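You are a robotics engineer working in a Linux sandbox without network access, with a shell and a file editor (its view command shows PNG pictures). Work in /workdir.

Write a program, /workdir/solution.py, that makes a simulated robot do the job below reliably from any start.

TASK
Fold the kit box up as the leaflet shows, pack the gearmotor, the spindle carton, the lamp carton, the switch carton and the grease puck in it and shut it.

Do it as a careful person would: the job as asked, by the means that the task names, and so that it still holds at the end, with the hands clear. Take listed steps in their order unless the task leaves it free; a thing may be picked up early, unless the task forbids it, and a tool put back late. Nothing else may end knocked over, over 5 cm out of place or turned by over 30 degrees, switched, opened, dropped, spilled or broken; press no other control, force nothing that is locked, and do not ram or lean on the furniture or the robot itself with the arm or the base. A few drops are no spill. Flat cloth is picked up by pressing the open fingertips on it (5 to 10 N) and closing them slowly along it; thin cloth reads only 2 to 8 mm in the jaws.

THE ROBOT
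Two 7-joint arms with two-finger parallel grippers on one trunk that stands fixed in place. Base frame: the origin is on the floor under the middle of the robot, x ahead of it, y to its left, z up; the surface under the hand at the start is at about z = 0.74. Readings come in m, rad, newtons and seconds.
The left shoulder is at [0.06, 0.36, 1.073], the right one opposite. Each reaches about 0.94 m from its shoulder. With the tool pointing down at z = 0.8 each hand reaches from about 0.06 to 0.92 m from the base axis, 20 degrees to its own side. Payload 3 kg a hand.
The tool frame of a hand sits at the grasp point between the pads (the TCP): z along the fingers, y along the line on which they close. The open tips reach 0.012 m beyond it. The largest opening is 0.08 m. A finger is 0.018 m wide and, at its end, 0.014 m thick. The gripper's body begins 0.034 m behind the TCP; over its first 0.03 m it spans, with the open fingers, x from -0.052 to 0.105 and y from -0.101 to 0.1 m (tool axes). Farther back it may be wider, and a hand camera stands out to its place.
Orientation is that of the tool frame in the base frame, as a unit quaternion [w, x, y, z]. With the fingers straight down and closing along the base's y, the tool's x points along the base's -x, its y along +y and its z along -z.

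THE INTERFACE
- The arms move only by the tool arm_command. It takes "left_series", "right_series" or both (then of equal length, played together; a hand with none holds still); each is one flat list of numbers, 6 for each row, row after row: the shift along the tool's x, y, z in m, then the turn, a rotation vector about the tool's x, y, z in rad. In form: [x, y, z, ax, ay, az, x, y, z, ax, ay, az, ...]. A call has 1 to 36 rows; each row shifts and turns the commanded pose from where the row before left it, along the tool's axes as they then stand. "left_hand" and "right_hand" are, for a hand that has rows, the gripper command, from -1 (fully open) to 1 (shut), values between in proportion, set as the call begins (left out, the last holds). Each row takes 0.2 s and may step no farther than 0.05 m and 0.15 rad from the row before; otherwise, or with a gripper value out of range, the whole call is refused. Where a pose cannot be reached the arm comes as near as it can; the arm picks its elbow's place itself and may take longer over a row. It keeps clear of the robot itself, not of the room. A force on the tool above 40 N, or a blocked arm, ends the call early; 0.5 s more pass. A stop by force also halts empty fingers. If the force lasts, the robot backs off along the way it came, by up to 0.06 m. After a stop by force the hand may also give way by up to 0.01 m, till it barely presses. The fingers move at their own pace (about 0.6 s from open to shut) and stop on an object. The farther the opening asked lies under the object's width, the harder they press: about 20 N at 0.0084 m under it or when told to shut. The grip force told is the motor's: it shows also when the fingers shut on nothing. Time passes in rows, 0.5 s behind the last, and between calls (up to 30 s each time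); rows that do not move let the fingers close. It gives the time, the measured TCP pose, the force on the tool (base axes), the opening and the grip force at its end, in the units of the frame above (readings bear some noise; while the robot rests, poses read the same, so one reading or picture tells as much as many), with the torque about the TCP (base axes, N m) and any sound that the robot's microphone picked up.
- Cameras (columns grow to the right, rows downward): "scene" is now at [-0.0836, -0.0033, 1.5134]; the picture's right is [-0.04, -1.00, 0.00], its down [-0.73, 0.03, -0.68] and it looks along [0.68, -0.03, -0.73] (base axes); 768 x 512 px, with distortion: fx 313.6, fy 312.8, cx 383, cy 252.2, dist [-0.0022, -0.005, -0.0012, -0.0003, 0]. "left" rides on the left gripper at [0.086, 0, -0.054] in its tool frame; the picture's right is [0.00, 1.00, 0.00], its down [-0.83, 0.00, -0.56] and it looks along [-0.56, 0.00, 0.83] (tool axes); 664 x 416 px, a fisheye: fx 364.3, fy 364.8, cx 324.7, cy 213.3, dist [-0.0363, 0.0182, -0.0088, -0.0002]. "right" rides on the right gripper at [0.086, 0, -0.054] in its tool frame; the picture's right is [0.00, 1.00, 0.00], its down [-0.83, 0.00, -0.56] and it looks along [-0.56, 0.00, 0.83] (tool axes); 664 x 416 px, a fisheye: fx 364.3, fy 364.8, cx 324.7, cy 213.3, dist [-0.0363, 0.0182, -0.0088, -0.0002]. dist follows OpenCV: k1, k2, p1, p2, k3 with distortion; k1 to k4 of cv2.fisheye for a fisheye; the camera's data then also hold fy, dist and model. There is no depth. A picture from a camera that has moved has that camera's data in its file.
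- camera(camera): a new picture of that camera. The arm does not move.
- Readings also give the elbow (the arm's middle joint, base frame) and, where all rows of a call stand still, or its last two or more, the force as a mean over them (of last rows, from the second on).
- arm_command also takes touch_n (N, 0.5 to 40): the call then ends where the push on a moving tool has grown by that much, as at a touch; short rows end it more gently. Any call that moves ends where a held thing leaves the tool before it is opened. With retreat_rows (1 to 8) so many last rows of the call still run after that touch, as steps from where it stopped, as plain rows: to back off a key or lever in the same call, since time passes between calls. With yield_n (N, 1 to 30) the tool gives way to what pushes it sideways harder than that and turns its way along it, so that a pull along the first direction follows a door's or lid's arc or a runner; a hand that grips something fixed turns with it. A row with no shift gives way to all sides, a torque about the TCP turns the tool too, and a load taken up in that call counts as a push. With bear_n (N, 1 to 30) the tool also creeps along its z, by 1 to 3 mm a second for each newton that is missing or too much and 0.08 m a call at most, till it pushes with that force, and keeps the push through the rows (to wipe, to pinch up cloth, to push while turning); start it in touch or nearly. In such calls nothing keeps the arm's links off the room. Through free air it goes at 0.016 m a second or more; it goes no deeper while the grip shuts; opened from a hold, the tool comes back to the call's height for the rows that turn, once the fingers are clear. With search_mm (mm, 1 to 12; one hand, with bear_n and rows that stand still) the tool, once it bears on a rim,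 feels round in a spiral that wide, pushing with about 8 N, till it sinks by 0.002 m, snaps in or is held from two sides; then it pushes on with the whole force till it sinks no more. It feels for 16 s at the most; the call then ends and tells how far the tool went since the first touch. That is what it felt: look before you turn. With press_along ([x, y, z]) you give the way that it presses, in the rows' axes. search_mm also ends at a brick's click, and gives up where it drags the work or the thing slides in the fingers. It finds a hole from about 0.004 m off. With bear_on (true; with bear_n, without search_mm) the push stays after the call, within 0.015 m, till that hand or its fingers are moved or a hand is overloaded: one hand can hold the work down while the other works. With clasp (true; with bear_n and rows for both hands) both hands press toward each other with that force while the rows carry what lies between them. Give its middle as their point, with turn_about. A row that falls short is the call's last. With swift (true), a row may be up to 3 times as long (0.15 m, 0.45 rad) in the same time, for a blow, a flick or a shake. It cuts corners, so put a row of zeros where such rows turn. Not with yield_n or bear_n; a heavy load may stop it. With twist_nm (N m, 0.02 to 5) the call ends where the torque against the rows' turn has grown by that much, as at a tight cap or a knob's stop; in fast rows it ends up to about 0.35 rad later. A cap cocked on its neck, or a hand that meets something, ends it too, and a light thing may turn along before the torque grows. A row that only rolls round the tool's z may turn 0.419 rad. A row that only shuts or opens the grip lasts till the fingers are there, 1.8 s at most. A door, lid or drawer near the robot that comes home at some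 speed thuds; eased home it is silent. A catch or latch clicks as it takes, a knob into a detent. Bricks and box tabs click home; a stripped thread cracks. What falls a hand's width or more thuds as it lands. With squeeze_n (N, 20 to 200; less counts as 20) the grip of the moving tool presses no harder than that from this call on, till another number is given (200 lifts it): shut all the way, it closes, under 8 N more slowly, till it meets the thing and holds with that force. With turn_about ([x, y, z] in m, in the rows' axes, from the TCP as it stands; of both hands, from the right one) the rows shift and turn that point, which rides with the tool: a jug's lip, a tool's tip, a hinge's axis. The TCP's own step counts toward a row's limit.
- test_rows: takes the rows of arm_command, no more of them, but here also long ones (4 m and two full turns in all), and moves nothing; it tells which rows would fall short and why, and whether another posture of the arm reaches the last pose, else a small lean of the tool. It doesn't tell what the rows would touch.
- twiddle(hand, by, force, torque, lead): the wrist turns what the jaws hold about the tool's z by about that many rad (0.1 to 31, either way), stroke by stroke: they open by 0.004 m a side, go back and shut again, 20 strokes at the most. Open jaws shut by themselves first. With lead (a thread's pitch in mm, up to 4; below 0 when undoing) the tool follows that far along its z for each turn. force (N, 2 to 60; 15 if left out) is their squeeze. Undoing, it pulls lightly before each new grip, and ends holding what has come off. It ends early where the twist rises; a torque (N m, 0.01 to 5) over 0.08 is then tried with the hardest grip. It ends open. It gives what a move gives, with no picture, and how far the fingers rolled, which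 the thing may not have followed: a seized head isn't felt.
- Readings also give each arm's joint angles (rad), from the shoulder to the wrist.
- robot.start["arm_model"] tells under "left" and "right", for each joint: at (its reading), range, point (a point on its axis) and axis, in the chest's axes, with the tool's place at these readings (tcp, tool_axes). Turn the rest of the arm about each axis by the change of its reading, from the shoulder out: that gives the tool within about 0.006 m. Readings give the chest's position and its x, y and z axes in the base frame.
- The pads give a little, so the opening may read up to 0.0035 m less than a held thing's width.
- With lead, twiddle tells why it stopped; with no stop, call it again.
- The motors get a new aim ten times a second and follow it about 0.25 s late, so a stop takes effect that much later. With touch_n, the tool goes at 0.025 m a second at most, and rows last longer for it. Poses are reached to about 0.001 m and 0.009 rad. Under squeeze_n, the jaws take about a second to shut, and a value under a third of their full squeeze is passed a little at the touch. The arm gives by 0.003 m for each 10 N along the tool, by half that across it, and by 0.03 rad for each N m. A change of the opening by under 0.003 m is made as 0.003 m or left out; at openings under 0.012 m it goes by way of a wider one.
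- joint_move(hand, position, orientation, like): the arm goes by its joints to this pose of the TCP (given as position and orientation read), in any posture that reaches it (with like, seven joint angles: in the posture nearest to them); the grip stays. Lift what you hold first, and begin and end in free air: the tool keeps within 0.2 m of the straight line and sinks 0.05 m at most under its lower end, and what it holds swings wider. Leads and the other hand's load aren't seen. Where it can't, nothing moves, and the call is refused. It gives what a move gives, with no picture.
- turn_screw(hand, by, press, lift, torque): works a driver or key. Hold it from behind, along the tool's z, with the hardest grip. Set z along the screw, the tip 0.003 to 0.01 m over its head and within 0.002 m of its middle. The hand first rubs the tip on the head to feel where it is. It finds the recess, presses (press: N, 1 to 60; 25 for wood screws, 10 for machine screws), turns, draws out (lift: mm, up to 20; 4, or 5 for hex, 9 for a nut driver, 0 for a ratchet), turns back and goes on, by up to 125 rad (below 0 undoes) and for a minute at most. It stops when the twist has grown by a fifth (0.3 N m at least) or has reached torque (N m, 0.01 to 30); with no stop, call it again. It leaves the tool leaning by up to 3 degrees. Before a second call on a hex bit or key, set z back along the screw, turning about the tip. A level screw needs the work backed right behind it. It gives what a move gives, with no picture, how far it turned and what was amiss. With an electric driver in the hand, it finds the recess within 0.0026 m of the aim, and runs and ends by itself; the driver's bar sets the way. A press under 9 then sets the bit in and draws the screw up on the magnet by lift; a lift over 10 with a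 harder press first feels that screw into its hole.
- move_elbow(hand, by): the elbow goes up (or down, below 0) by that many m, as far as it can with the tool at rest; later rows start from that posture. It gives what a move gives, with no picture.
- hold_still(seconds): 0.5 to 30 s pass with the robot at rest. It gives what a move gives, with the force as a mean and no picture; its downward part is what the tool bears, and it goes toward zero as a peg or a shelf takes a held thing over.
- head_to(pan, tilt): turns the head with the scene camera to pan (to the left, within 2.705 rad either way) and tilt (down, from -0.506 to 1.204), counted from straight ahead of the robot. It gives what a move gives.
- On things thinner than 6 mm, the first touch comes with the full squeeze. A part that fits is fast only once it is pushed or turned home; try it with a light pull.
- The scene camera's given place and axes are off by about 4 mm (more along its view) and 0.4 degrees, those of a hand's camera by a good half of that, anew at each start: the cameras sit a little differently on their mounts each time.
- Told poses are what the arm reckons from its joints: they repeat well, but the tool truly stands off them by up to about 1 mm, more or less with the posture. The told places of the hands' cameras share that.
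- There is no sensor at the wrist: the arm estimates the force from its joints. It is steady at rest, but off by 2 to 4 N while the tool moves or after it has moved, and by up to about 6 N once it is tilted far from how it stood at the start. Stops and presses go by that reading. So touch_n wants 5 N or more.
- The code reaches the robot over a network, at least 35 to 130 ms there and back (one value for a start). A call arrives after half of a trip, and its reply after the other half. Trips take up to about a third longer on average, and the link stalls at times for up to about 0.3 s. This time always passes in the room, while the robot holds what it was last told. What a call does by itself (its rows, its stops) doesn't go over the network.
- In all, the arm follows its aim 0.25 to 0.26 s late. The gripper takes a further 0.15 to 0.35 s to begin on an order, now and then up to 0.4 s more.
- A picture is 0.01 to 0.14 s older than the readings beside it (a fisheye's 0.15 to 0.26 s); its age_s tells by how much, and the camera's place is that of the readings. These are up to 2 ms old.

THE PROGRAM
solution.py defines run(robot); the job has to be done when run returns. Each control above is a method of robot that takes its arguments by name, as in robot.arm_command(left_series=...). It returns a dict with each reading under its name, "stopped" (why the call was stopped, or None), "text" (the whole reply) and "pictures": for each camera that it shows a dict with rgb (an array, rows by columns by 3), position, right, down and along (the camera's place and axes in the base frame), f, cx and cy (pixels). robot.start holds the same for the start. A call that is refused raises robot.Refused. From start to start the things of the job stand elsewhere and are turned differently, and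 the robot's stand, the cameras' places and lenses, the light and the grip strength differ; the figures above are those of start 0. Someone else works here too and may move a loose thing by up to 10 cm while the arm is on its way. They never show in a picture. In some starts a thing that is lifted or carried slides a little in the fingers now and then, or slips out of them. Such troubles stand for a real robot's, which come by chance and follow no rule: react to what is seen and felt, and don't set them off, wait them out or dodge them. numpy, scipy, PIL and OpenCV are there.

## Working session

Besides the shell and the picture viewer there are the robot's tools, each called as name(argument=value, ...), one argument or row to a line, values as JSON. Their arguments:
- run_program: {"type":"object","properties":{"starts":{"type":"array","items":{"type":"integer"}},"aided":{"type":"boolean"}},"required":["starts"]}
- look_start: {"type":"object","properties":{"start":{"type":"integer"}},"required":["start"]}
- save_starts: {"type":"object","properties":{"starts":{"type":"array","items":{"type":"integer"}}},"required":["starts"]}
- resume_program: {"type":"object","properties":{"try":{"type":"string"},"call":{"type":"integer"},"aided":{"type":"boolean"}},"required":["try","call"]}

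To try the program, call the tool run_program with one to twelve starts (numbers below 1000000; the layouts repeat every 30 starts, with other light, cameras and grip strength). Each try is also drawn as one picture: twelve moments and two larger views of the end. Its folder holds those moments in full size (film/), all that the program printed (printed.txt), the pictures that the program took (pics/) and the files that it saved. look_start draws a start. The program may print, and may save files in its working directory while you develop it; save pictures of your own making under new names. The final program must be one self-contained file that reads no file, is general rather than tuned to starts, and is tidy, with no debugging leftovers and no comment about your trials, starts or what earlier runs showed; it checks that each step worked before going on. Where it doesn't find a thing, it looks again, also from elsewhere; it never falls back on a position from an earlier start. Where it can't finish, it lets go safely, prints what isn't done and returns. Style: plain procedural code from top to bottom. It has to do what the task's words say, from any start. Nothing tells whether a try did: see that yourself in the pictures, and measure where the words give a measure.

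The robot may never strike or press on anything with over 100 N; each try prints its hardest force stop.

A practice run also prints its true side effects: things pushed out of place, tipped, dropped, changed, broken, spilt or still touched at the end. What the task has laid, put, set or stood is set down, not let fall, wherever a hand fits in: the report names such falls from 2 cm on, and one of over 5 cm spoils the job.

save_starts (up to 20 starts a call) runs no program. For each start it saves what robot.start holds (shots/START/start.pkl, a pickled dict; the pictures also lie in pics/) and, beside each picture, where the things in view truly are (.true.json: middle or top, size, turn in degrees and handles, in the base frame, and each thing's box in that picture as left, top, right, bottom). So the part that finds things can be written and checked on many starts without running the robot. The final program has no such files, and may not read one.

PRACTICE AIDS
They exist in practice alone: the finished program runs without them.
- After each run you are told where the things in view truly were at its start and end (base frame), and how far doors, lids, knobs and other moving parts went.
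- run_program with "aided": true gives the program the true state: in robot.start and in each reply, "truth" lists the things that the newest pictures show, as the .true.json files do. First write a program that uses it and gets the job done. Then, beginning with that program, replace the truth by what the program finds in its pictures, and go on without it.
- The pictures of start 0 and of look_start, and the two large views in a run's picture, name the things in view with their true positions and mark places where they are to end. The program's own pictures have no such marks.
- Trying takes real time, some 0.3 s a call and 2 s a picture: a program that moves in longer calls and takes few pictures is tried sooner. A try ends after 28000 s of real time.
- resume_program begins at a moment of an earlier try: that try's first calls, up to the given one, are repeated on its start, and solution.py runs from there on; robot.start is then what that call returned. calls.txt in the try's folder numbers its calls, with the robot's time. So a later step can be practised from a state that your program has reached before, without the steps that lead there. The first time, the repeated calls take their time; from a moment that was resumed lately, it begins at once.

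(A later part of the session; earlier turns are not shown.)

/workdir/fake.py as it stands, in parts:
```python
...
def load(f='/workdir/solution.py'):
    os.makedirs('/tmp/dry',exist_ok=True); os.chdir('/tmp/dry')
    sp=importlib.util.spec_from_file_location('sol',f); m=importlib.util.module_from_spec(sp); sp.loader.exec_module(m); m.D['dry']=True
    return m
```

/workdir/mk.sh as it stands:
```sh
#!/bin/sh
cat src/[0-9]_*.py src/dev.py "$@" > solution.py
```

```bash
cd /workdir; grep -n "def pack" -A45 steps.py; grep -n "PLACES" -A8 steps.py | head -30; python3 - <<'E'
import json
d=json.load(open('shots/4/pics/000_scene.true.json')) if False else None
import glob
print(glob.glob('shots/4/*'), glob.glob('shots/4/pics/*'))
E
```

```text
172:def pack():
173-    S['card']={**TRAY,'back':30,'lid':2,'W+':98,'W-':98,'flap':63}
174-    travel(210,left=park('left'),right=park('right'),tag='to park'); pic('scene')
175-    for name,(w,z,x,y,yaw) in PLACES.items():
176-      for attempt in range(3):
177-        for k in range(3):
178-            t=S['T'][name]; p=np.array(t['centre']); h='left' if p[1]>0 else 'right'; zs=210 if h==S['L'] else 110
179-            m=-45 if h=='left' else 45; a=(t['yaw']+90-m)%180-90+m if name!='grease puck' else 0
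180-            if name=='spindle carton': a=(a+45)%90-45
181-            R=Rz(a)@DOWN; G=(np.r_[p[:2],0.74+z/1000],R); log(t)
182-            travel(zs if k==0 else 110,**{h:(G[0]+[0,0,0.09],R),h+'_hand':grip(min(80,w+22))},tag='to item'); pic(h)
183-            if np.linalg.norm(np.array(S['T'][name]['centre'])-p)<0.002: break
184-        move(**{h:G},step=0.02,tag='down')
185-        move(**{h:G,h+'_hand':grip(w-3) if 'carton' in name else 1},tag='grip'); log('force',S['r'][h+'_gripper_force'])
186-        P=lambda up:W([x,y,z+3+up],ori(yaw))
187-        if travel(zs,**{h:P(50)},tag='to box')['stopped']: pic('scene'); pic(h); continue
188-        move(**{h:P(0.5)},step=0.008,tag='put')
189-        move(**{h:P(0.5),h+'_hand':grip(w+8)},tag='open')
190-        move(**{h:P(70)},step=0.02,tag='up'); pic(h)
191-        if name in('gearmotor','switch carton','grease puck'): travel(210,**{h:park(h)},tag='to park')
192-        break
193-    pic('scene'); boxframe()
194-
195-def shut():
196-    F,L=S['F'],S['L']; S['card']=dict(TRAY)
197-    RF=ori(90,0,-8); RS=ori(90,0,-22); cf=np.array([-9,0,12.])
198-    B=lambda a,s,lean,gap=0:behind(a,s,ori(90,0,lean),np.array([9,0,12.]),gap)
199-    def A(al,yaw=0,y=104,lean=30,up=0):
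200-        yf=y-80*cos(lean); z=49.5+1.5/cos(al)+(101.5-yf)*sin(al)/cos(al)+up
201-        return at([0,yf+40*cos(lean),z-40*sin(lean)],ori(yaw,0,lean),np.array([0,0,12.]))
202-    def T(a,f,r=26):
203-        return at(chain(90,a-90,193)+r*np.array([0,cos(a+f),sin(a+f)])+1.5*np.array([0,sin(a+f),-cos(a+f)]),RF,cf)
204-    a=B(14,183,58); out=W([0,55,0])-W([0,0,0])
205-    travel(210,**{L:(a[0]+out,a[1]),L+'_hand':1,F:at([0,-112,24],RS,cf),F+'_hand':-1},tag='to lid')
206-    move(**{F:at([0,-103,24],RS,cf)},step=0.005,tag='stop')
207-    move(**{L:[B(*k) for k in ((14,183,58),(20,181,70),(30,175,80),(40,165,84),(50,150,86),(60,130,86),(66,112,86),(72,90,86),(80,72,82),(90,65,74),(100,65,66))]},step=0.015,tag='up'); pic(L)
208-    move(**{L:[B(a,np.interp(a,[100,135],[65,56]),np.interp(a,[100,135],[66,34])) for a in range(105,136,5)]+[A(38,y,106) for y in (90,45,0)]},step=0.008,tag='over'); pic(F)
209-    move(**{L:A(38,0,106),L+'_hand':-1},tag='open'); pic(F)
210-    move(**{F:[at([0,-170,30],RS,cf),at([0,-170,105],RF,cf)]},step=0.02,tag='aside'); pic(F)
211-    move(**{L:[A(28,0,107),A(24,0,106),A(20)]},step=0.006,tag='lower'); pic(F); pic('scene')
212-    move(**{F:[T(160,f) for f in range(35,106,10)]},step=0.008,tag='tuck'); pic(F)
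213-    move(**{L:[A(15),A(12),A(9)],F:[T(165,109),T(168,110),T(171,106)]},step=0.004,tag='enter'); pic(F)
214-    move(**{L:[A(7),A(3)],F:[at([0,-100,56],RF,cf),at([0,-115,70],RF,cf)]},step=0.004,tag='in'); pic(F); pic('scene')
215-    move(**{L:[A(3,0,108,up=4),A(3,0,110,up=70),A(3,0,160,up=130)]},step=0.015,tag='off'); pic(F); pic('scene')
216-    R=ori(90,0,-5); c=corner(R,-UP,80)
217-    move(**{F:[at([0,-75,85],R,c),at([0,-75,60],R,c),at([0,-75,48],R,c)]},step=0.005,tag='press'); pic(F)
170:PLACES={'gearmotor':(50,17,-37,46,-90),'spindle carton':(54,24,39,53,90),'lamp carton':(32,22,49,-42,90),'switch carton':(34,17,-51,-40,0),'grease puck':(42,20,4,-36,0)}
171-def park(h): return (np.array([0.52,0.40 if h=='left' else -0.40,1.04]),DOWN)
172-def pack():
173-    S['card']={**TRAY,'back':30,'lid':2,'W+':98,'W-':98,'flap':63}
174-    travel(210,left=park('left'),right=park('right'),tag='to park'); pic('scene')
175:    for name,(w,z,x,y,yaw) in PLACES.items():
176-      for attempt in range(3):
177-        for k in range(3):
178-            t=S['T'][name]; p=np.array(t['centre']); h='left' if p[1]>0 else 'right'; zs=210 if h==S['L'] else 110
179-            m=-45 if h=='left' else 45; a=(t['yaw']+90-m)%180-90+m if name!='grease puck' else 0
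180-            if name=='spindle carton': a=(a+45)%90-45
181-            R=Rz(a)@DOWN; G=(np.r_[p[:2],0.74+z/1000],R); log(t)
182-            travel(zs if k==0 else 110,**{h:(G[0]+[0,0,0.09],R),h+'_hand':grip(min(80,w+22))},tag='to item'); pic(h)
183-            if np.linalg.norm(np.array(S['T'][name]['centre'])-p)<0.002: break
['shots/4/start.pkl', 'shots/4/pics'] ['shots/4/pics/000_scene.png', 'shots/4/pics/000_left.json', 'shots/4/pics/000_left.png', 'shots/4/pics/000_scene.json', 'shots/4/pics/000_scene.true.json', 'shots/4/pics/000_right.true.json', 'shots/4/pics/000_right.png', 'shots/4/pics/000_left.true.json', 'shots/4/pics/000_right.json']
```

```bash
cd /workdir; python3 - <<'E'
import json
d=json.load(open('shots/4/pics/000_scene.true.json'))
for t in d['things']: print(t)
E
cat > x0.py <<'E'
def run(robot): pass
E
./mk.sh x0.py; python3 d1.py 560 -110 0 1 | tail -40
```

```text
{'name': 'kit box', 'centre': [0.568, -0.111, 0.741], 'size': [0.193, 0.203, 0.003], 'yaw': 3.0, 'tilt': 0, 'foot_top_z': [0.74, 0.743], 'box': [377, 237, 461, 296]}
{'name': 'gearmotor', 'centre': [0.458, 0.394, 0.756], 'size': [0.066, 0.05, 0.033], 'yaw': -148.0, 'tilt': 0, 'foot_top_z': [0.74, 0.773], 'box': [207, 289, 231, 311]}
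{'name': 'kit box inside', 'top': [0.568, -0.11, 0.743], 'size': [0.166, 0.166], 'yaw': 3.0}
{'name': 'spindle carton', 'centre': [0.526, -0.386, 0.757], 'size': [0.054, 0.054, 0.034], 'yaw': -97.0, 'tilt': 0, 'foot_top_z': [0.74, 0.774], 'box': [509, 258, 536, 282]}
{'name': 'lamp carton', 'centre': [0.575, -0.473, 0.756], 'size': [0.068, 0.032, 0.032], 'yaw': -122.0, 'tilt': 0, 'foot_top_z': [0.74, 0.772], 'box': [533, 244, 565, 268]}
{'name': 'switch carton', 'centre': [0.801, -0.406, 0.751], 'size': [0.054, 0.034, 0.022], 'yaw': 125.0, 'tilt': 0, 'foot_top_z': [0.74, 0.762], 'box': [493, 200, 512, 213]}
{'name': 'grease puck', 'centre': [0.662, 0.34, 0.755], 'size': [0.042, 0.042, 0.03], 'yaw': 50.0, 'tilt': 0, 'foot_top_z': [0.74, 0.77], 'box': [247, 231, 264, 249]}
{'name': 'kit box left front ear', 'centre': [0.453, -0.244, 0.741], 'handles': [[0.464, -0.267, 0.741]], 'moves': 'turns', 'axis': [-1.0, -0.05, 0.0], 'pivot': [0.451, -0.215, 0.741], 'now': -0.0, 'shut_open': [90.0, 0.0], 'box': [460, 290, 487, 306]}
{'name': 'kit box inner wall', 'centre': [0.576, -0.291, 0.741], 'handles': [[0.577, -0.307, 0.741]], 'moves': 'turns', 'axis': [-1.0, -0.05, 0.0], 'pivot': [0.575, -0.268, 0.741], 'now': 0.0, 'shut_open': [90.0, 0.0], 'box': [465, 236, 499, 288]}
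{'name': 'kit box wall top', 'centre': [0.575, -0.264, 0.741], 'moves': 'turns', 'axis': [-1.0, -0.05, 0.0], 'pivot': [0.575, -0.261, 0.741], 'now': 0.0, 'shut_open': [90.0, 0.0], 'box': [464, 237, 481, 288]}
{'name': 'kit box front wall', 'centre': [0.574, -0.237, 0.741], 'moves': 'turns', 'axis': [-1.0, -0.05, 0.0], 'pivot': [0.572, -0.213, 0.741], 'now': -0.0, 'shut_open': [90.0, 0.0], 'box': [447, 236, 480, 291]}
{'name': 'kit box left back ear', 'centre': [0.441, 0.008, 0.741], 'handles': [[0.45, 0.029, 0.741]], 'moves': 'turns', 'axis': [1.0, 0.05, 0.0], 'pivot': [0.442, -0.019, 0.741], 'now': 0.0, 'shut_open': [90.0, 0.0], 'box': [362, 297, 385, 312]}
{'name': 'kit box left lid wing', 'centre': [0.445, 0.133, 0.741], 'handles': [[0.431, 0.143, 0.741]], 'moves': 'turns', 'axis': [-0.05, 1.0, 0.0], 'pivot': [0.464, 0.13, 0.741], 'now': 0.0, 'shut_open': [90.0, 0.0], 'box': [290, 295, 361, 313]}
{'name': 'kit box left side', 'centre': [0.447, -0.117, 0.741], 'moves': 'turns', 'axis': [-0.05, 1.0, 0.0], 'pivot': [0.471, -0.116, 0.741], 'now': 0.0, 'shut_open': [90.0, 0.0], 'box': [383, 291, 465, 312]}
{'name': 'kit box back wall', 'centre': [0.562, 0.014, 0.741], 'moves': 'turns', 'axis': [1.0, 0.05, 0.0], 'pivot': [0.563, -0.01, 0.741], 'now': -0.0, 'shut_open': [90.0, 0.0], 'box': [360, 241, 382, 298]}
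{'name': 'kit box lid', 'centre': [0.556, 0.135, 0.741], 'moves': 'turns', 'axis': [1.0, 0.05, 0.0], 'pivot': [0.561, 0.038, 0.741], 'now': 0.0, 'shut_open': [90.0, 0.0], 'box': [286, 243, 363, 301]}
146 raise_back_wall:787 aa 213 ha 227 hh 202 tab 21 lim 0 q6 47 err 346 BAD [ 0.2  0.4  0.   2.3  0.8  0.5 -0.6] [-0.   1.1  0.7  1.5  2.3 -0.6 -3.6]
147 raise_back_wall:788 aa 198 ha 223 hh 215 tab 13 lim 0 q6 42 err 127 BAD [ 0.2  0.5  0.   2.3  0.9  0.4 -0.6] [-0.   1.1  0.7  1.5  2.3 -0.6 -3.6]
148 raise_back_wall:789 aa 198 ha 223 hh 215 tab 13 lim 0 q6 42 err 0 BAD [ 0.2  0.5  0.   2.3  0.9  0.4 -0.6] [-0.   1.1  0.7  1.5  2.3 -0.6 -3.6]
149 raise_back_wall:790 aa 84 ha 22 hh 129 tab 13 lim 0 q6 42 err 0 BAD [ 0.5  0.3 -0.2  2.3  0.4  0.5 -0. ] [-0.   1.1  0.7  1.5  2.3 -0.6 -3.6]
150 raise_back_wall:790 aa 191 ha 173 hh 200 tab 13 lim 0 q6 45 err 0 BAD [ 0.4  0.4 -0.2  2.3  0.5  0.5 -0.2] [-0.   1.1  0.7  1.5  2.3 -0.6 -3.6]
151 raise_back_wall:791 aa 191 ha 183 hh 204 tab 13 lim 0 q6 45 err 0 BAD [ 0.4  0.3 -0.2  2.4  0.4  0.5 -0.1] [-0.   1.1  0.7  1.5  2.3 -0.6 -3.6]
152 raise_back_wall:792 aa 220 ha 182 hh 225 tab 13 lim 0 q6 54 err 0 BAD [ 0.2  0.6 -0.2  2.2  1.3  1.   0.5] [-0.   1.1  0.7  1.5  2.3 -0.6 -3.6]
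153 raise_back_wall:793 aa 130 ha 50 hh 61 tab 13 lim 0 q6 57 err 0 BAD [0.3 0.6 0.1 2.1 1.7 1.1 0.5] [-0.   1.1  0.7  1.5  2.3 -0.6 -3.6]
154 raise_back_wall:793 aa 115 ha 34 hh 52 tab 13 lim 0 q6 57 err 0 BAD [0.3 0.6 0.1 2.1 1.7 1.  0.6] [-0.   1.1  0.7  1.5  2.3 -0.6 -3.6]
155 raise_back_wall:794 aa 130 ha 50 hh 61 tab 13 lim 0 q6 57 err 0 BAD [-0.   0.6 -0.1  2.2  1.4  1.5  0.4] [-0.   1.1  0.7  1.5  2.3 -0.6 -3.6]
156 raise_back_wall:795 aa 352 ha 276 hh 257 tab 26 lim 0 q6 57 err 173 BAD [-0.   0.6 -0.1  2.2  1.4  1.5  0.4] [-0.1  1.   0.8  1.5  2.4 -0.6 -3.6]
157 go:11 aa 366 ha 294 hh 233 tab 107 lim 0 q6 57 err 348 BAD [ 0.3  0.  -0.   2.3  0.   0.8 -1.3] [-0.8  1.   1.6  1.5  2.3 -0.6 -3.6]
158 go:11 aa 366 ha 294 hh 999 tab 268 lim 0 q6 57 err 346 BAD [ 0.3  0.  -0.   2.3  0.   0.8 -1.3] [-0.8  1.   1.6  1.5  2.3 -0.6 -3.6]
163 shut_lid:812 aa 366 ha 294 hh 999 tab 14 lim 0 q6 57 err 394 BAD [ 0.   0.6 -0.2  2.2  1.3  1.2  0.4] [-0.8  1.4  1.3  1.7  2.  -0.6 -3.6]
164 shut_lid:813 aa 496 ha 460 hh 999 tab 13 lim 0 q6 57 err 151 BAD [ 0.   0.6 -0.2  2.2  1.3  1.2  0.4] [-0.7  1.4  1.3  1.7  2.  -0.6 -3.6]
165 shut_lid:814 aa 260 ha 183 hh 126 tab 13 lim 0 q6 57 err 0 BAD [0.3 0.6 0.1 2.1 1.7 0.9 0.5] [-0.7  1.4  1.3  1.7  2.  -0.6 -3.6]
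166 shut_lid:816 aa 183 ha 95 hh 69 tab 13 lim 0 q6 41 err 0 BAD [ 0.5  0.6  0.2  2.   0.9  0.4 -0.2] [-0.7  1.4  1.3  1.7  2.  -0.6 -3.6]
167 shut_lid:817 aa 183 ha 96 hh 58 tab 13 lim 0 q6 41 err 0 BAD [ 0.5  0.6  0.2  2.   0.9  0.4 -0.2] [-0.7  1.4  1.3  1.7  2.  -0.6 -3.6]
168 shut_lid:818 aa 200 ha 112 hh 64 tab 17 lim 0 q6 41 err 245 BAD [ 0.5  0.6  0.2  2.   0.9  0.4 -0.2] [-0.8  1.2  1.4  1.7  2.1 -0.6 -3.6]
169 shut_lid:819 aa 189 ha 137 hh 66 tab 45 lim 0 q6 37 err 0 BAD [ 0.5  0.6  0.2  2.   0.9  0.4 -0.3] [-0.8  1.2  1.4  1.7  2.1 -0.6 -3.6]
170 shut_lid:820 aa 110 ha 58 hh 0 tab 45 lim 0 q6 37 err 212 BAD [ 0.5  0.6  0.2  2.   0.9  0.4 -0.3] [-0.5  1.1  1.1  1.7  2.2 -0.6 -3.6]
171 shut_lid:821 aa 102 ha 53 hh 3 tab 31 lim 0 q6 35 err 152 BAD [ 0.4  0.7  0.2  2.   1.   0.4 -0.3] [-0.5  1.1  1.1  1.7  2.2 -0.6 -3.6]
172 shut_lid:822 aa 105 ha 56 hh 19 tab 24 lim 0 q6 34 err 152 BAD [ 0.4  0.7  0.2  2.   1.   0.3 -0.3] [-0.6  1.1  1.2  1.7  2.2 -0.6 -3.6]
173 shut_lid:823 aa 135 ha 74 hh 35 tab 28 lim 0 q6 35 err 0 BAD [ 0.4  0.3  0.1  2.1  0.8  0.6 -0.2] [-0.6  1.1  1.2  1.7  2.2 -0.6 -3.6]
174 shut_lid:826 aa 126 ha 48 hh 52 tab 54 lim 0 q6 55 err 151 BAD [ 0.4  0.3  0.1  2.1  0.8  0.6 -0.2] [-0.3  1.1  1.   1.6  2.3 -0.6 -3.6]
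175 shut_lid:827 aa 129 ha 53 hh 2 tab 65 lim 0 q6 55 err 212 BAD [ 0.4  0.3  0.1  2.1  0.8  0.6 -0.2] [-0.4  1.   1.2  1.6  2.3 -0.6 -3.6]
176 go:11 aa 140 ha 68 hh -3 tab 182 lim 0 q6 57 err 353 BAD [ 0.3  0.  -0.   2.3  0.   0.8 -1.3] [-0.8  1.   1.6  1.5  2.3 -0.6 -3.6]
177 go:11 aa 366 ha 294 hh 999 tab 269 lim 0 q6 57 err 346 BAD [ 0.3  0.  -0.   2.3  0.   0.8 -1.3] [-0.8  1.   1.6  1.5  2.3 -0.6 -3.6]
farS aa ha hh tab lim q6 [35 45 16 17 61  3] err 0 far 194 at y=-98 z=32 low x -546..212 y -296..516
nearS aa ha hh tab lim q6 [28 60 26 18 51  0] err 0 far 154 at y=-40 z=19 low x -546..170 y -296..516
bears aa ha hh tab lim q6 [56 47 33 36 50  1] err 0 far 166 at y=143 z=51 low x -546..157 y -296..516
fears aa ha hh tab lim q6 [47 57 19 36  0  2] err 346 far 166 at y=-143 z=51 low x -546..157 y -296..516
raise aa ha hh tab lim q6 [128 120  87  24   0  50] err 1100 far 204 at y=-277 z=156 low x -546..40 y -358..516
roll aa ha hh tab lim q6 [135  95  28  24   0  45] err 346 far 55 at y=-129 z=189 low x -546..50 y -341..516
farW aa ha hh tab lim q6 [-69  52  10  13   0  49] err 346 far 184 at y=359 z=26 low x -546..200 y -296..516
nearW aa ha hh tab lim q6 [-86 -11 -19   4   0  44] err 346 far 146 at y=300 z=19 low x -546..162 y -296..516
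flap aa ha hh tab lim q6 [ 22 -22 -25  22   0  46] err 403 far 100 at y=252 z=112 low x -546..98 y -296..516
back aa ha hh tab lim q6 [84 22 53 14  0 42] err 348 far 113 at y=-26 z=49 low x -546..101 y -296..516
shut aa ha hh tab lim q6 [103  48  -3  13   0  35] err 394 far 129 at y=-184 z=94 low x -546..81 y -296..516
calls 181 time 469
```

View /workdir/v/a.png

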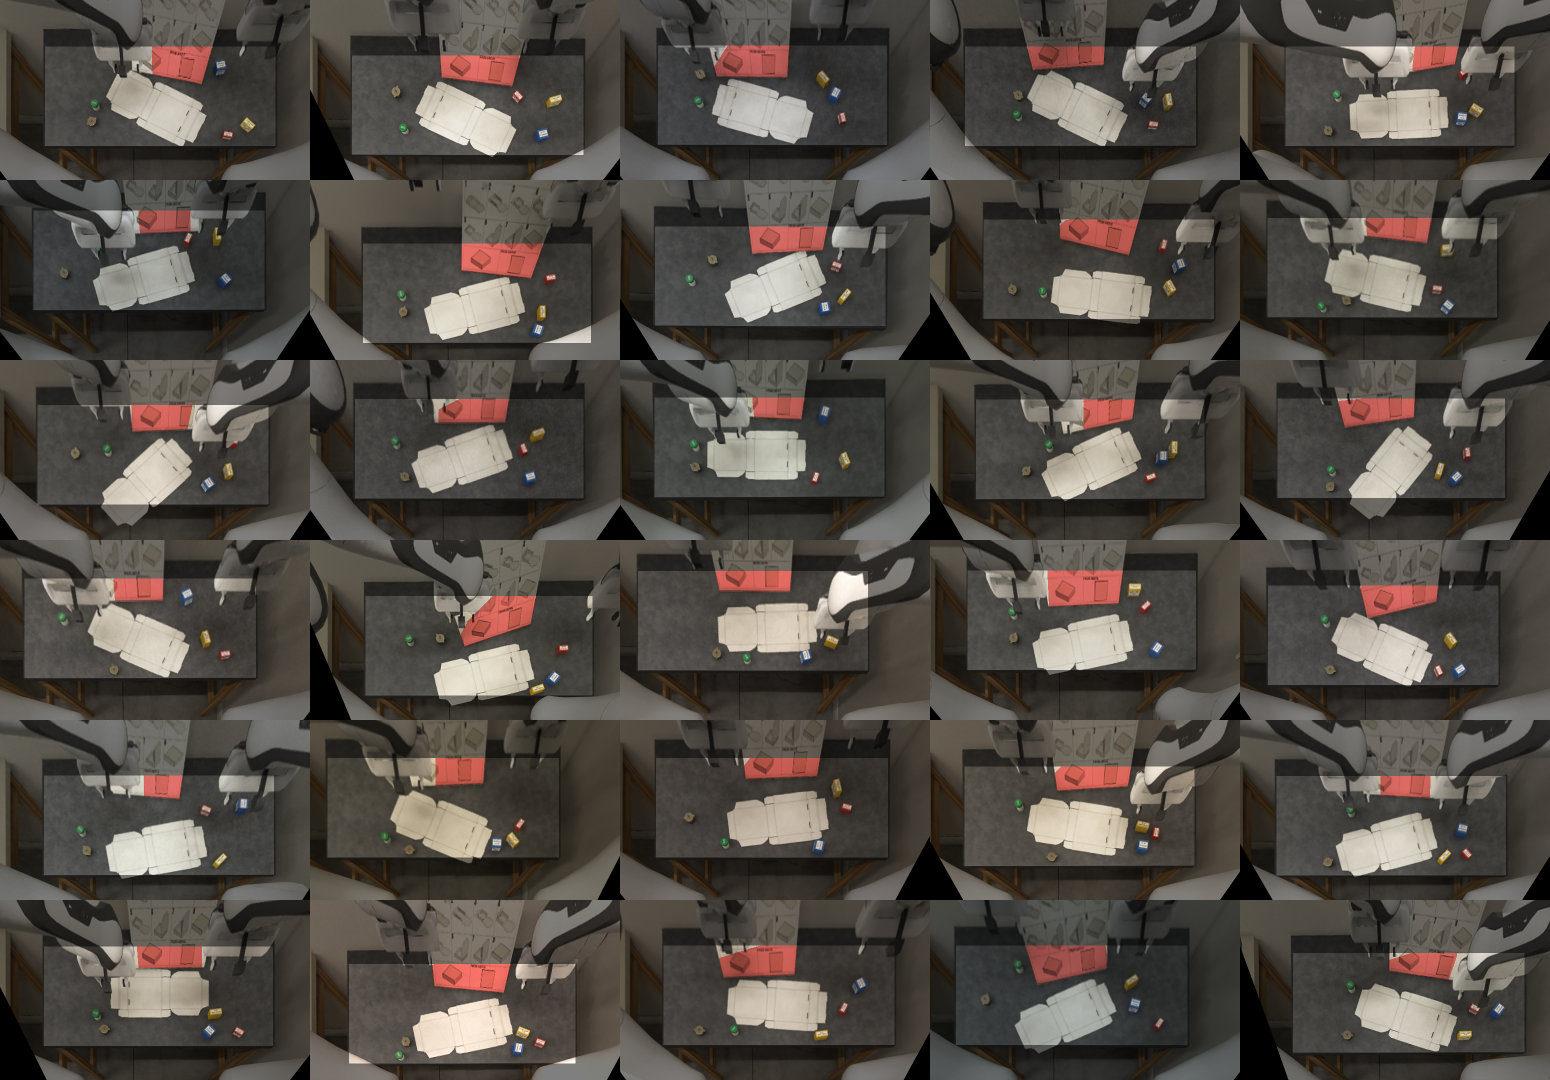

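```bash
cd /workdir; python3 d1.py 560 -110 0 2 fears | cut -c1-170 | head -30; python3 - <<'E'
import pickle,numpy as np
L=pickle.load(open('/tmp/lay.pkl','rb'))
print(type(L), len(L)); print(L[0] if isinstance(L,list) else list(L.items())[0])
E
cat y1.py
```

```text
3 fold_ears:677 aa 136 ha 168 hh 148 tab 55 lim 63 q6 46 err 0  [ 0.8  0.7 -0.2  2.   0.3  0.5  0.4] [ 0.3  0.3 -0.2  2.4  0.1  0.5  0.1]
4 fold_ears:678 aa 146 ha 172 hh 149 tab 46 lim 65 q6 46 err 0  [ 0.8  0.7 -0.2  2.   0.3  0.5  0.4] [ 0.3  0.3 -0.2  2.4  0.1  0.5  0.1]
5 sweep_ear:659 aa 148 ha 154 hh 122 tab 36 lim 65 q6 46 err 0  [ 0.8  0.7 -0.2  2.   0.3  0.5  0.4] [ 0.2  0.8 -0.   1.7  0.3  0.8 -0. ]
6 sweep_ear:660 aa 70 ha 102 hh 41 tab 36 lim 92 q6 46 err 0  [ 0.8  0.7 -0.2  2.   0.3  0.5  0.4] [ 0.4  0.6 -0.1  2.   0.2  0.5  0.1]
7 sweep_ear:661 aa 70 ha 105 hh 42 tab 46 lim 98 q6 46 err 0  [ 0.8  0.7 -0.2  2.   0.3  0.5  0.4] [ 0.2  0.5 -0.   2.   0.3  0.7 -0. ]
8 nudge_side:669 aa 74 ha 112 hh 76 tab 46 lim 99 q6 46 err 0  [ 0.8  0.7 -0.2  2.   0.3  0.5  0.4] [ 0.4  0.7 -0.1  1.8  0.1  0.6  0.2]
9 nudge_side:670 aa 72 ha 105 hh 52 tab 46 lim 100 q6 46 err 0  [ 0.8  0.7 -0.2  2.   0.3  0.5  0.4] [ 0.4  0.6 -0.1  1.8  0.1  0.7  0.2]
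10 sweep_ear:659 aa 66 ha 89 hh 46 tab 36 lim 13 q6 1 err 0  [ 0.8  0.7 -0.2  2.   0.3  0.5  0.4] [-0.5  0.7  1.   2.6  1.2 -0.4 -1. ]
11 sweep_ear:660 aa 69 ha 70 hh 41 tab 35 lim 0 q6 22 err 9 BAD [ 0.8  0.7 -0.2  2.   0.3  0.5  0.4] [-0.   0.7  0.5  1.9  2.6 -0.6 -2.3]
12 sweep_ear:661 aa 84 ha 75 hh 42 tab 46 lim 0 q6 40 err 5 BAD [ 0.8  0.7 -0.2  2.   0.3  0.5  0.4] [-0.3  0.6  0.6  2.1  2.7 -0.5 -2.5]
13 nudge_side:669 aa 30 ha 49 hh 76 tab 46 lim 0 q6 46 err 0 BAD [ 0.8  0.7 -0.2  2.   0.3  0.5  0.4] [ 0.1  0.6  0.4  2.1  2.6 -0.5 -2.2]
14 nudge_side:670 aa 32 ha 42 hh 51 tab 46 lim 0 q6 46 err 6 BAD [ 0.8  0.7 -0.2  2.   0.3  0.5  0.4] [ 0.1  0.5  0.4  2.1  2.8 -0.6 -2.3]
15 let_go:555 aa 46 ha 42 hh 67 tab 46 lim 0 q6 46 err 0 BAD [ 0.8  0.6 -0.2  2.   0.3  0.5  0.4] [ 0.1  0.5  0.4  2.1  2.8 -0.6 -2.3]
16 go:11 aa 52 ha 60 hh 18 tab 109 lim 0 q6 56 err 346 BAD [ 0.6  0.  -0.4  2.3  0.   0.8 -1.3] [-0.8  1.   1.6  1.5  2.3 -0.6 -3.6]
17 go:11 aa 364 ha 292 hh 999 tab 269 lim 0 q6 57 err 346 BAD [ 0.6  0.  -0.4  2.3  0.   0.8 -1.3] [-0.8  1.   1.6  1.5  2.3 -0.6 -3.6]
fears aa ha hh tab lim q6 [31 42 19 36  0  1] err 346 far 166 at y=-143 z=51 low x -546..157 y -296..516
calls 22 time 58
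<class 'dict'> 30
(0, {'edge': np.float64(381.0), 'fix': array([[False, False, False, ..., False, False, False],
       [False, False, False, ..., False, False, False],
       [False, False, False, ..., False, False, False],
       ...,
       [False, False, False, ..., False, False, False],
       [False, False, False, ..., False, False, False],
       [False, False, False, ..., False, False, False]], shape=(360, 620)), 'table': array([[False, False, False, ..., False, False, False],
       [False, False, False, ..., False, False, False],
       [False, False, False, ..., False, False, False],
       ...,
       [False, False, False, ..., False, False, False],
       [False, False, False, ..., False, False, False],
       [False, False, False, ..., False, False, False]], shape=(360, 620)), 'box': array([572.82304986, -86.81030598, -26.49344334]), 'T': {'kit box': {'name': 'kit box', 'centre': [0.569, -0.083, 0.741], 'size': [0.193, 0.203, 0.003], 'yaw': -26.0, 'tilt': 0, 'foot_top_z': [0.74, 0.743], 'box': [359, 238, 440, 301]}, 'gearmotor': {'name': 'gearmotor', 'centre': [0.513, 0.371, 0.756], 'size': [0.066, 0.05, 0.033], 'yaw': 122.0, 'tilt': 0, 'foot_top_z': [0.74, 0.773], 'box': [242, 275, 264, 291]}, 'kit box inside': {'name': 'kit box inside', 'top': [0.57, -0.082, 0.743], 'size': [0.166, 0.166], 'yaw': -26.0}, 'spindle carton': {'name': 'spindle carton', 'centre': [0.825, -0.374, 0.757], 'size': [0.054, 0.054, 0.034], 'yaw': -79.0, 'tilt': 0, 'foot_top_z': [0.74, 0.774], 'box': [463, 201, 484, 218]}, 'lamp carton': {'name': 'lamp carton', 'centre': [0.492, -0.538, 0.756], 'size': [0.068, 0.032, 0.032], 'yaw': -132.0, 'tilt': 0, 'foot_top_z': [0.74, 0.772], 'box': [538, 266, 566, 290]}, 'switch carton': {'name': 'switch carton', 'centre': [0.437, -0.423, 0.751],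 'size': [0.054, 0.034, 0.022], 'yaw': -100.0, 'tilt': 0, 'foot_top_z': [0.74, 0.762], 'box': [509, 288, 532, 303]}, 'grease puck': {'name': 'grease puck', 'centre': [0.609, 0.35, 0.755], 'size': [0.042, 0.042, 0.03], 'yaw': -113.0, 'tilt': 0, 'foot_top_z': [0.74, 0.77], 'box': [259, 250, 274, 266]}, 'kit box left back ear': {'name': 'kit box left back ear', 'centre': [0.517, 0.082, 0.741], 'handles': [[0.534, 0.096, 0.741]], 'moves': 'turns', 'axis': [0.9, -0.44, 0.0], 'pivot': [0.504, 0.058, 0.741], 'now': 0.0, 'shut_open': [90.0, 0.0], 'box': [339, 273, 360, 289]}, 'kit box left lid wing': {'name': 'kit box left lid wing', 'centre': [0.58, 0.189, 0.741], 'handles': [[0.573, 0.205, 0.741]], 'moves': 'turns', 'axis': [0.44, 0.9, 0.0], 'pivot': [0.596, 0.178, 0.741], 'now': 0.0, 'shut_open': [90.0, 0.0], 'box': [294, 254, 345, 276]}, 'kit box back wall': {'name': 'kit box back wall', 'centre': [0.625, 0.029, 0.741], 'moves': 'turns', 'axis': [0.9, -0.44, 0.0], 'pivot': [0.614, 0.008, 0.741], 'now': -0.0, 'shut_open': [90.0, 0.0], 'box': [346, 234, 385, 278]}, 'kit box lid': {'name': 'kit box lid', 'centre': [0.678, 0.137, 0.741], 'moves': 'turns', 'axis': [0.9, -0.44, 0.0], 'pivot': [0.635, 0.051, 0.741], 'now': 0.0, 'shut_open': [90.0, 0.0], 'box': [295, 222, 371, 272]}, 'kit box left side': {'name': 'kit box left side', 'centre': [0.461, -0.03, 0.741], 'moves': 'turns', 'axis': [0.44, 0.9, 0.0], 'pivot': [0.483, -0.041, 0.741], 'now': 0.0, 'shut_open': [90.0, 0.0], 'box': [353, 278, 420, 312]}, 'kit box right front ear': {'name': 'kit box right front ear', 'centre': [0.621, -0.251, 0.741], 'handles': [[0.607, -0.27, 0.741]], 'moves': 'turns', 'axis': [-0.9, 0.44, 0.0], 'pivot': [0.634, -0.225, 0.741], 'now': -0.0, 'shut_open': [90.0, 0.0], 'box': [440, 246, 460, 261]},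 'kit box inner wall': {'name': 'kit box inner wall', 'centre': [0.489, -0.245, 0.741], 'handles': [[0.482, -0.259, 0.741]], 'moves': 'turns', 'axis': [-0.9, 0.44, 0.0], 'pivot': [0.5, -0.224, 0.741], 'now': 0.0, 'shut_open': [90.0, 0.0], 'box': [439, 261, 471, 311]}, 'kit box wall top': {'name': 'kit box wall top', 'centre': [0.501, -0.221, 0.741], 'moves': 'turns', 'axis': [-0.9, 0.44, 0.0], 'pivot': [0.503, -0.217, 0.741], 'now': -0.0, 'shut_open': [90.0, 0.0], 'box': [437, 261, 456, 306]}, 'kit box lid flap': {'name': 'kit box lid flap', 'centre': [0.73, 0.241, 0.741], 'handles': [[0.735, 0.252, 0.741]], 'moves': 'turns', 'axis': [0.9, -0.44, 0.0], 'pivot': [0.721, 0.224, 0.741], 'now': 0.0, 'shut_open': [90.0, 0.0], 'box': [289, 220, 321, 252]}}})
from vt import *
ims=[];L={}
for s in range(30):
    p=shot(s); lay_out(p); find_table(p); state['bare']=state['table']; state['box']=search_box(p); fit_box([p]); T=p['T']['kit box']; tb=np.r_[np.array(T['centre'][:2])*1000,T['yaw']]
    find_fixtures(p); F=PLAN[state['fixtures']]; e=state['box']-tb; m=1 if cos(tb[2])>0 else -1
    foot=[F[abs(F[:,1]*m-y)<30][:,0].min(initial=999) for y in (-300,-210,-110,0,100,250)]
    print(s,'x0 %d'%state['edge'],'box',tb,'foot-x0',(np.array(foot)-state['edge']).astype(int),'min',F[:,0].min()-state['edge'])
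    v=p['plan'].copy(); v[state['fixtures']]*=[1,.5,.5]; v[~state['table']]*=.5; ims.append(v[::-1,::-1])
    L[s]=dict(edge=state['edge'],fix=state['fixtures'],table=state['table'],box=state['box'],T=p['T'])
pickle.dump(L,open('/tmp/lay.pkl','wb'))
show(ims,5,0.5)
```

```bash
cd /workdir; python3 y1.py | cut -c1-110; cat > d2.py <<'E'
import sys; from d1 import *
steps=sys.argv[3:] or [n for n,_ in STEPS]
for n in steps:
  for y in eval(sys.argv[2]):
    t=f'{n:6s} y={y:4d} '
    for x in eval(sys.argv[1]):
        res,R=go(x,y,0,0,False,[n]); c,e,_=res[n]
        t+='| %d: aa%d ha%d hh%d lim%d q%d%s '%(x,*c[[0,1,2,4,5]],' ERR%d'%e if e>1 else '')
    print(t,flush=True)
E
time python3 d2.py 440,470,510,560,630 -110,
```

```text
0 x0 381 box [569. -83. -26.] foot-x0 [378 381 399 423 618 618] min 378.0
1 x0 327 box [570.  65. 155.] foot-x0 [672 672 459 447 432 417] min 417.0
2 x0 387 box [596. 163. 165.] foot-x0 [411 411 408 408 408 612] min 408.0
3 x0 381 box [565. -38. -26.] foot-x0 [618 618 486 477 471 462] min 462.0
4 x0 381 box [ 568. -111.    3.] foot-x0 [477 462 453 618 618 618] min 453.0
5 x0 477 box [682. -32.  16.] foot-x0 [522 471 468 462 462 522] min 462.0
6 x0 279 box [ 500. -148.   14.] foot-x0 [399 408 417 432 720 720] min 393.0
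7 x0 381 box [646. -87.  23.] foot-x0 [459 453 447 441 438 618] min 438.0
8 x0 423 box [ 558. -183.   -6.] foot-x0 [408 390 414 441 465 576] min 387.0
9 x0 432 box [631.  27. -13.] foot-x0 [567 453 453 465 477 567] min 453.0
10 x0 390 box [565.  -5.  42.] foot-x0 [609 453 447 444 441 609] min 441.0
11 x0 426 box [689. -69.  19.] foot-x0 [573 459 456 456 456 573] min 456.0
12 x0 435 box [676.   9.  -1.] foot-x0 [564 564 468 471 477 564] min 468.0
13 x0 423 box [ 666. -117.   24.] foot-x0 [477 456 435 420 576 576] min 420.0
14 x0 429 box [645. -25.  52.] foot-x0 [570 570 480 462 450 429] min 429.0
15 x0 429 box [619.   3. -24.] foot-x0 [570 570 570 465 465 465] min 465.0
16 x0 324 box [ 472. -198.   13.] foot-x0 [390 357 324 300 675 675] min 300.0
17 x0 474 box [735. -54.   2.] foot-x0 [525 525 477 477 477 480] min 477.0
18 x0 477 box [641. -73.  12.] foot-x0 [522 399 393 390 384 522] min 384.0
19 x0 387 box [557.  -3. -24.] foot-x0 [612 486 459 432 408 612] min 408.0
20 x0 327 box [ 493. -102.   10.] foot-x0 [672 672 459 465 672 672] min 459.0
21 x0 432 box [580.  54. -22.] foot-x0 [567 567 444 438 435 567] min 432.0
22 x0 432 box [ 662. -103.    7.] foot-x0 [567 486 483 477 474 567] min 474.0
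23 x0 381 box [600. -57.  -9.] foot-x0 [555 474 468 462 456 618] min 456.0
24 x0 324 box [528. -38.  15.] foot-x0 [675 468 471 477 483 675] min 468.0
25 x0 381 box [693.  53. 180.] foot-x0 [618 618 471 471 471 471] min 471.0
26 x0 276 box [505. -73.  11.] foot-x0 [723 429 435 444 453 723] min 429.0
27 x0 387 box [ 613. -106.   -4.] foot-x0 [612 612 423 417 414 408] min 408.0
28 x0 387 box [580.  30.  24.] foot-x0 [612 612 450 423 399 369] min 369.0
29 x0 342 box [ 512. -147.  -18.] foot-x0 [441 450 465 483 657 657] min 441.0
farS   y=-110 | 440: aa40 ha45 hh15 lim27 q0 | 470: aa38 ha45 hh15 lim36 q0 | 510: aa36 ha45 hh15 lim47 q0 | 560: aa34 ha45 hh15 lim60 q3 | 630: aa32 ha45 hh15 lim47 q13 
nearS  y=-110 | 440: aa43 ha67 hh25 lim28 q0 | 470: aa37 ha64 hh25 lim35 q0 | 510: aa32 ha62 hh25 lim44 q0 | 560: aa27 ha60 hh25 lim52 q0 | 630: aa25 ha59 hh25 lim61 q3 
bears  y=-110 | 440: aa90 ha57 hh33 lim25 q0 | 470: aa81 ha51 hh33 lim32 q1 | 510: aa66 ha46 hh33 lim40 q1 | 560: aa43 ha43 hh33 lim50 q0 | 630: aa24 ha62 hh53 lim0 q43 ERR346 
fears  y=-110 | 440: aa53 ha84 hh37 lim0 q2 ERR189 | 470: aa48 ha82 hh34 lim0 q0 ERR217 | 510: aa39 ha70 hh28 lim0 q0 ERR263 | 560: aa30 ha42 hh18 lim0 q1 ERR345 | 630: aa33 ha37 hh41 lim40 q1 
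raise  y=-110 | 440: aa66 ha66 hh28 lim7 q0 | 470: aa59 ha66 hh28 lim13 q1 | 510: aa52 ha67 hh28 lim22 q0 | 560: aa30 ha68 hh28 lim32 q0 | 630: aa30 ha69 hh28 lim46 q1 
roll   y=-110 | 440: aa92 ha89 hh54 lim28 q14 | 470: aa82 ha92 hh54 lim38 q19 | 510: aa70 ha94 hh54 lim50 q25 | 560: aa40 ha96 hh54 lim67 q34 | 630: aa33 ha92 hh54 lim91 q46 
farW   y=-110 | 440: aa50 ha52 hh11 lim24 q0 | 470: aa48 ha52 hh11 lim33 q0 | 510: aa46 ha52 hh11 lim44 q0 | 560: aa49 ha52 hh11 lim59 q3 | 630: aa46 ha52 hh11 lim59 q13 
nearW  y=-110 | 440: aa37 ha59 hh23 lim26 q0 | 470: aa33 ha59 hh23 lim34 q0 | 510: aa28 ha57 hh23 lim44 q0 | 560: aa28 ha57 hh23 lim45 q0 | 630: aa24 ha55 hh23 lim58 q2 
flap   y=-110 | 440: aa0 ha37 hh17 lim31 q27 | 470: aa4 ha37 hh17 lim41 q32 | 510: aa9 ha37 hh17 lim54 q38 | 560: aa2 ha37 hh17 lim70 q51 | 630: aa7 ha37 hh17 lim71 q62 
back   y=-110 | 440: aa117 ha78 hh93 lim29 q20 | 470: aa107 ha78 hh93 lim38 q25 | 510: aa95 ha78 hh93 lim50 q31 | 560: aa75 ha78 hh93 lim67 q39 | 630: aa64 ha78 hh93 lim92 q51 
shut   y=-110 | 440: aa8 ha33 hh54 lim26 q13 | 470: aa14 ha39 hh54 lim36 q16 | 510: aa22 ha45 hh54 lim49 q23 | 560: aa28 ha51 hh54 lim65 q40 | 630: aa40 ha59 hh54 lim76 q48 
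real	0m12.919s
user	0m13.059s
sys	0m0.048s
```

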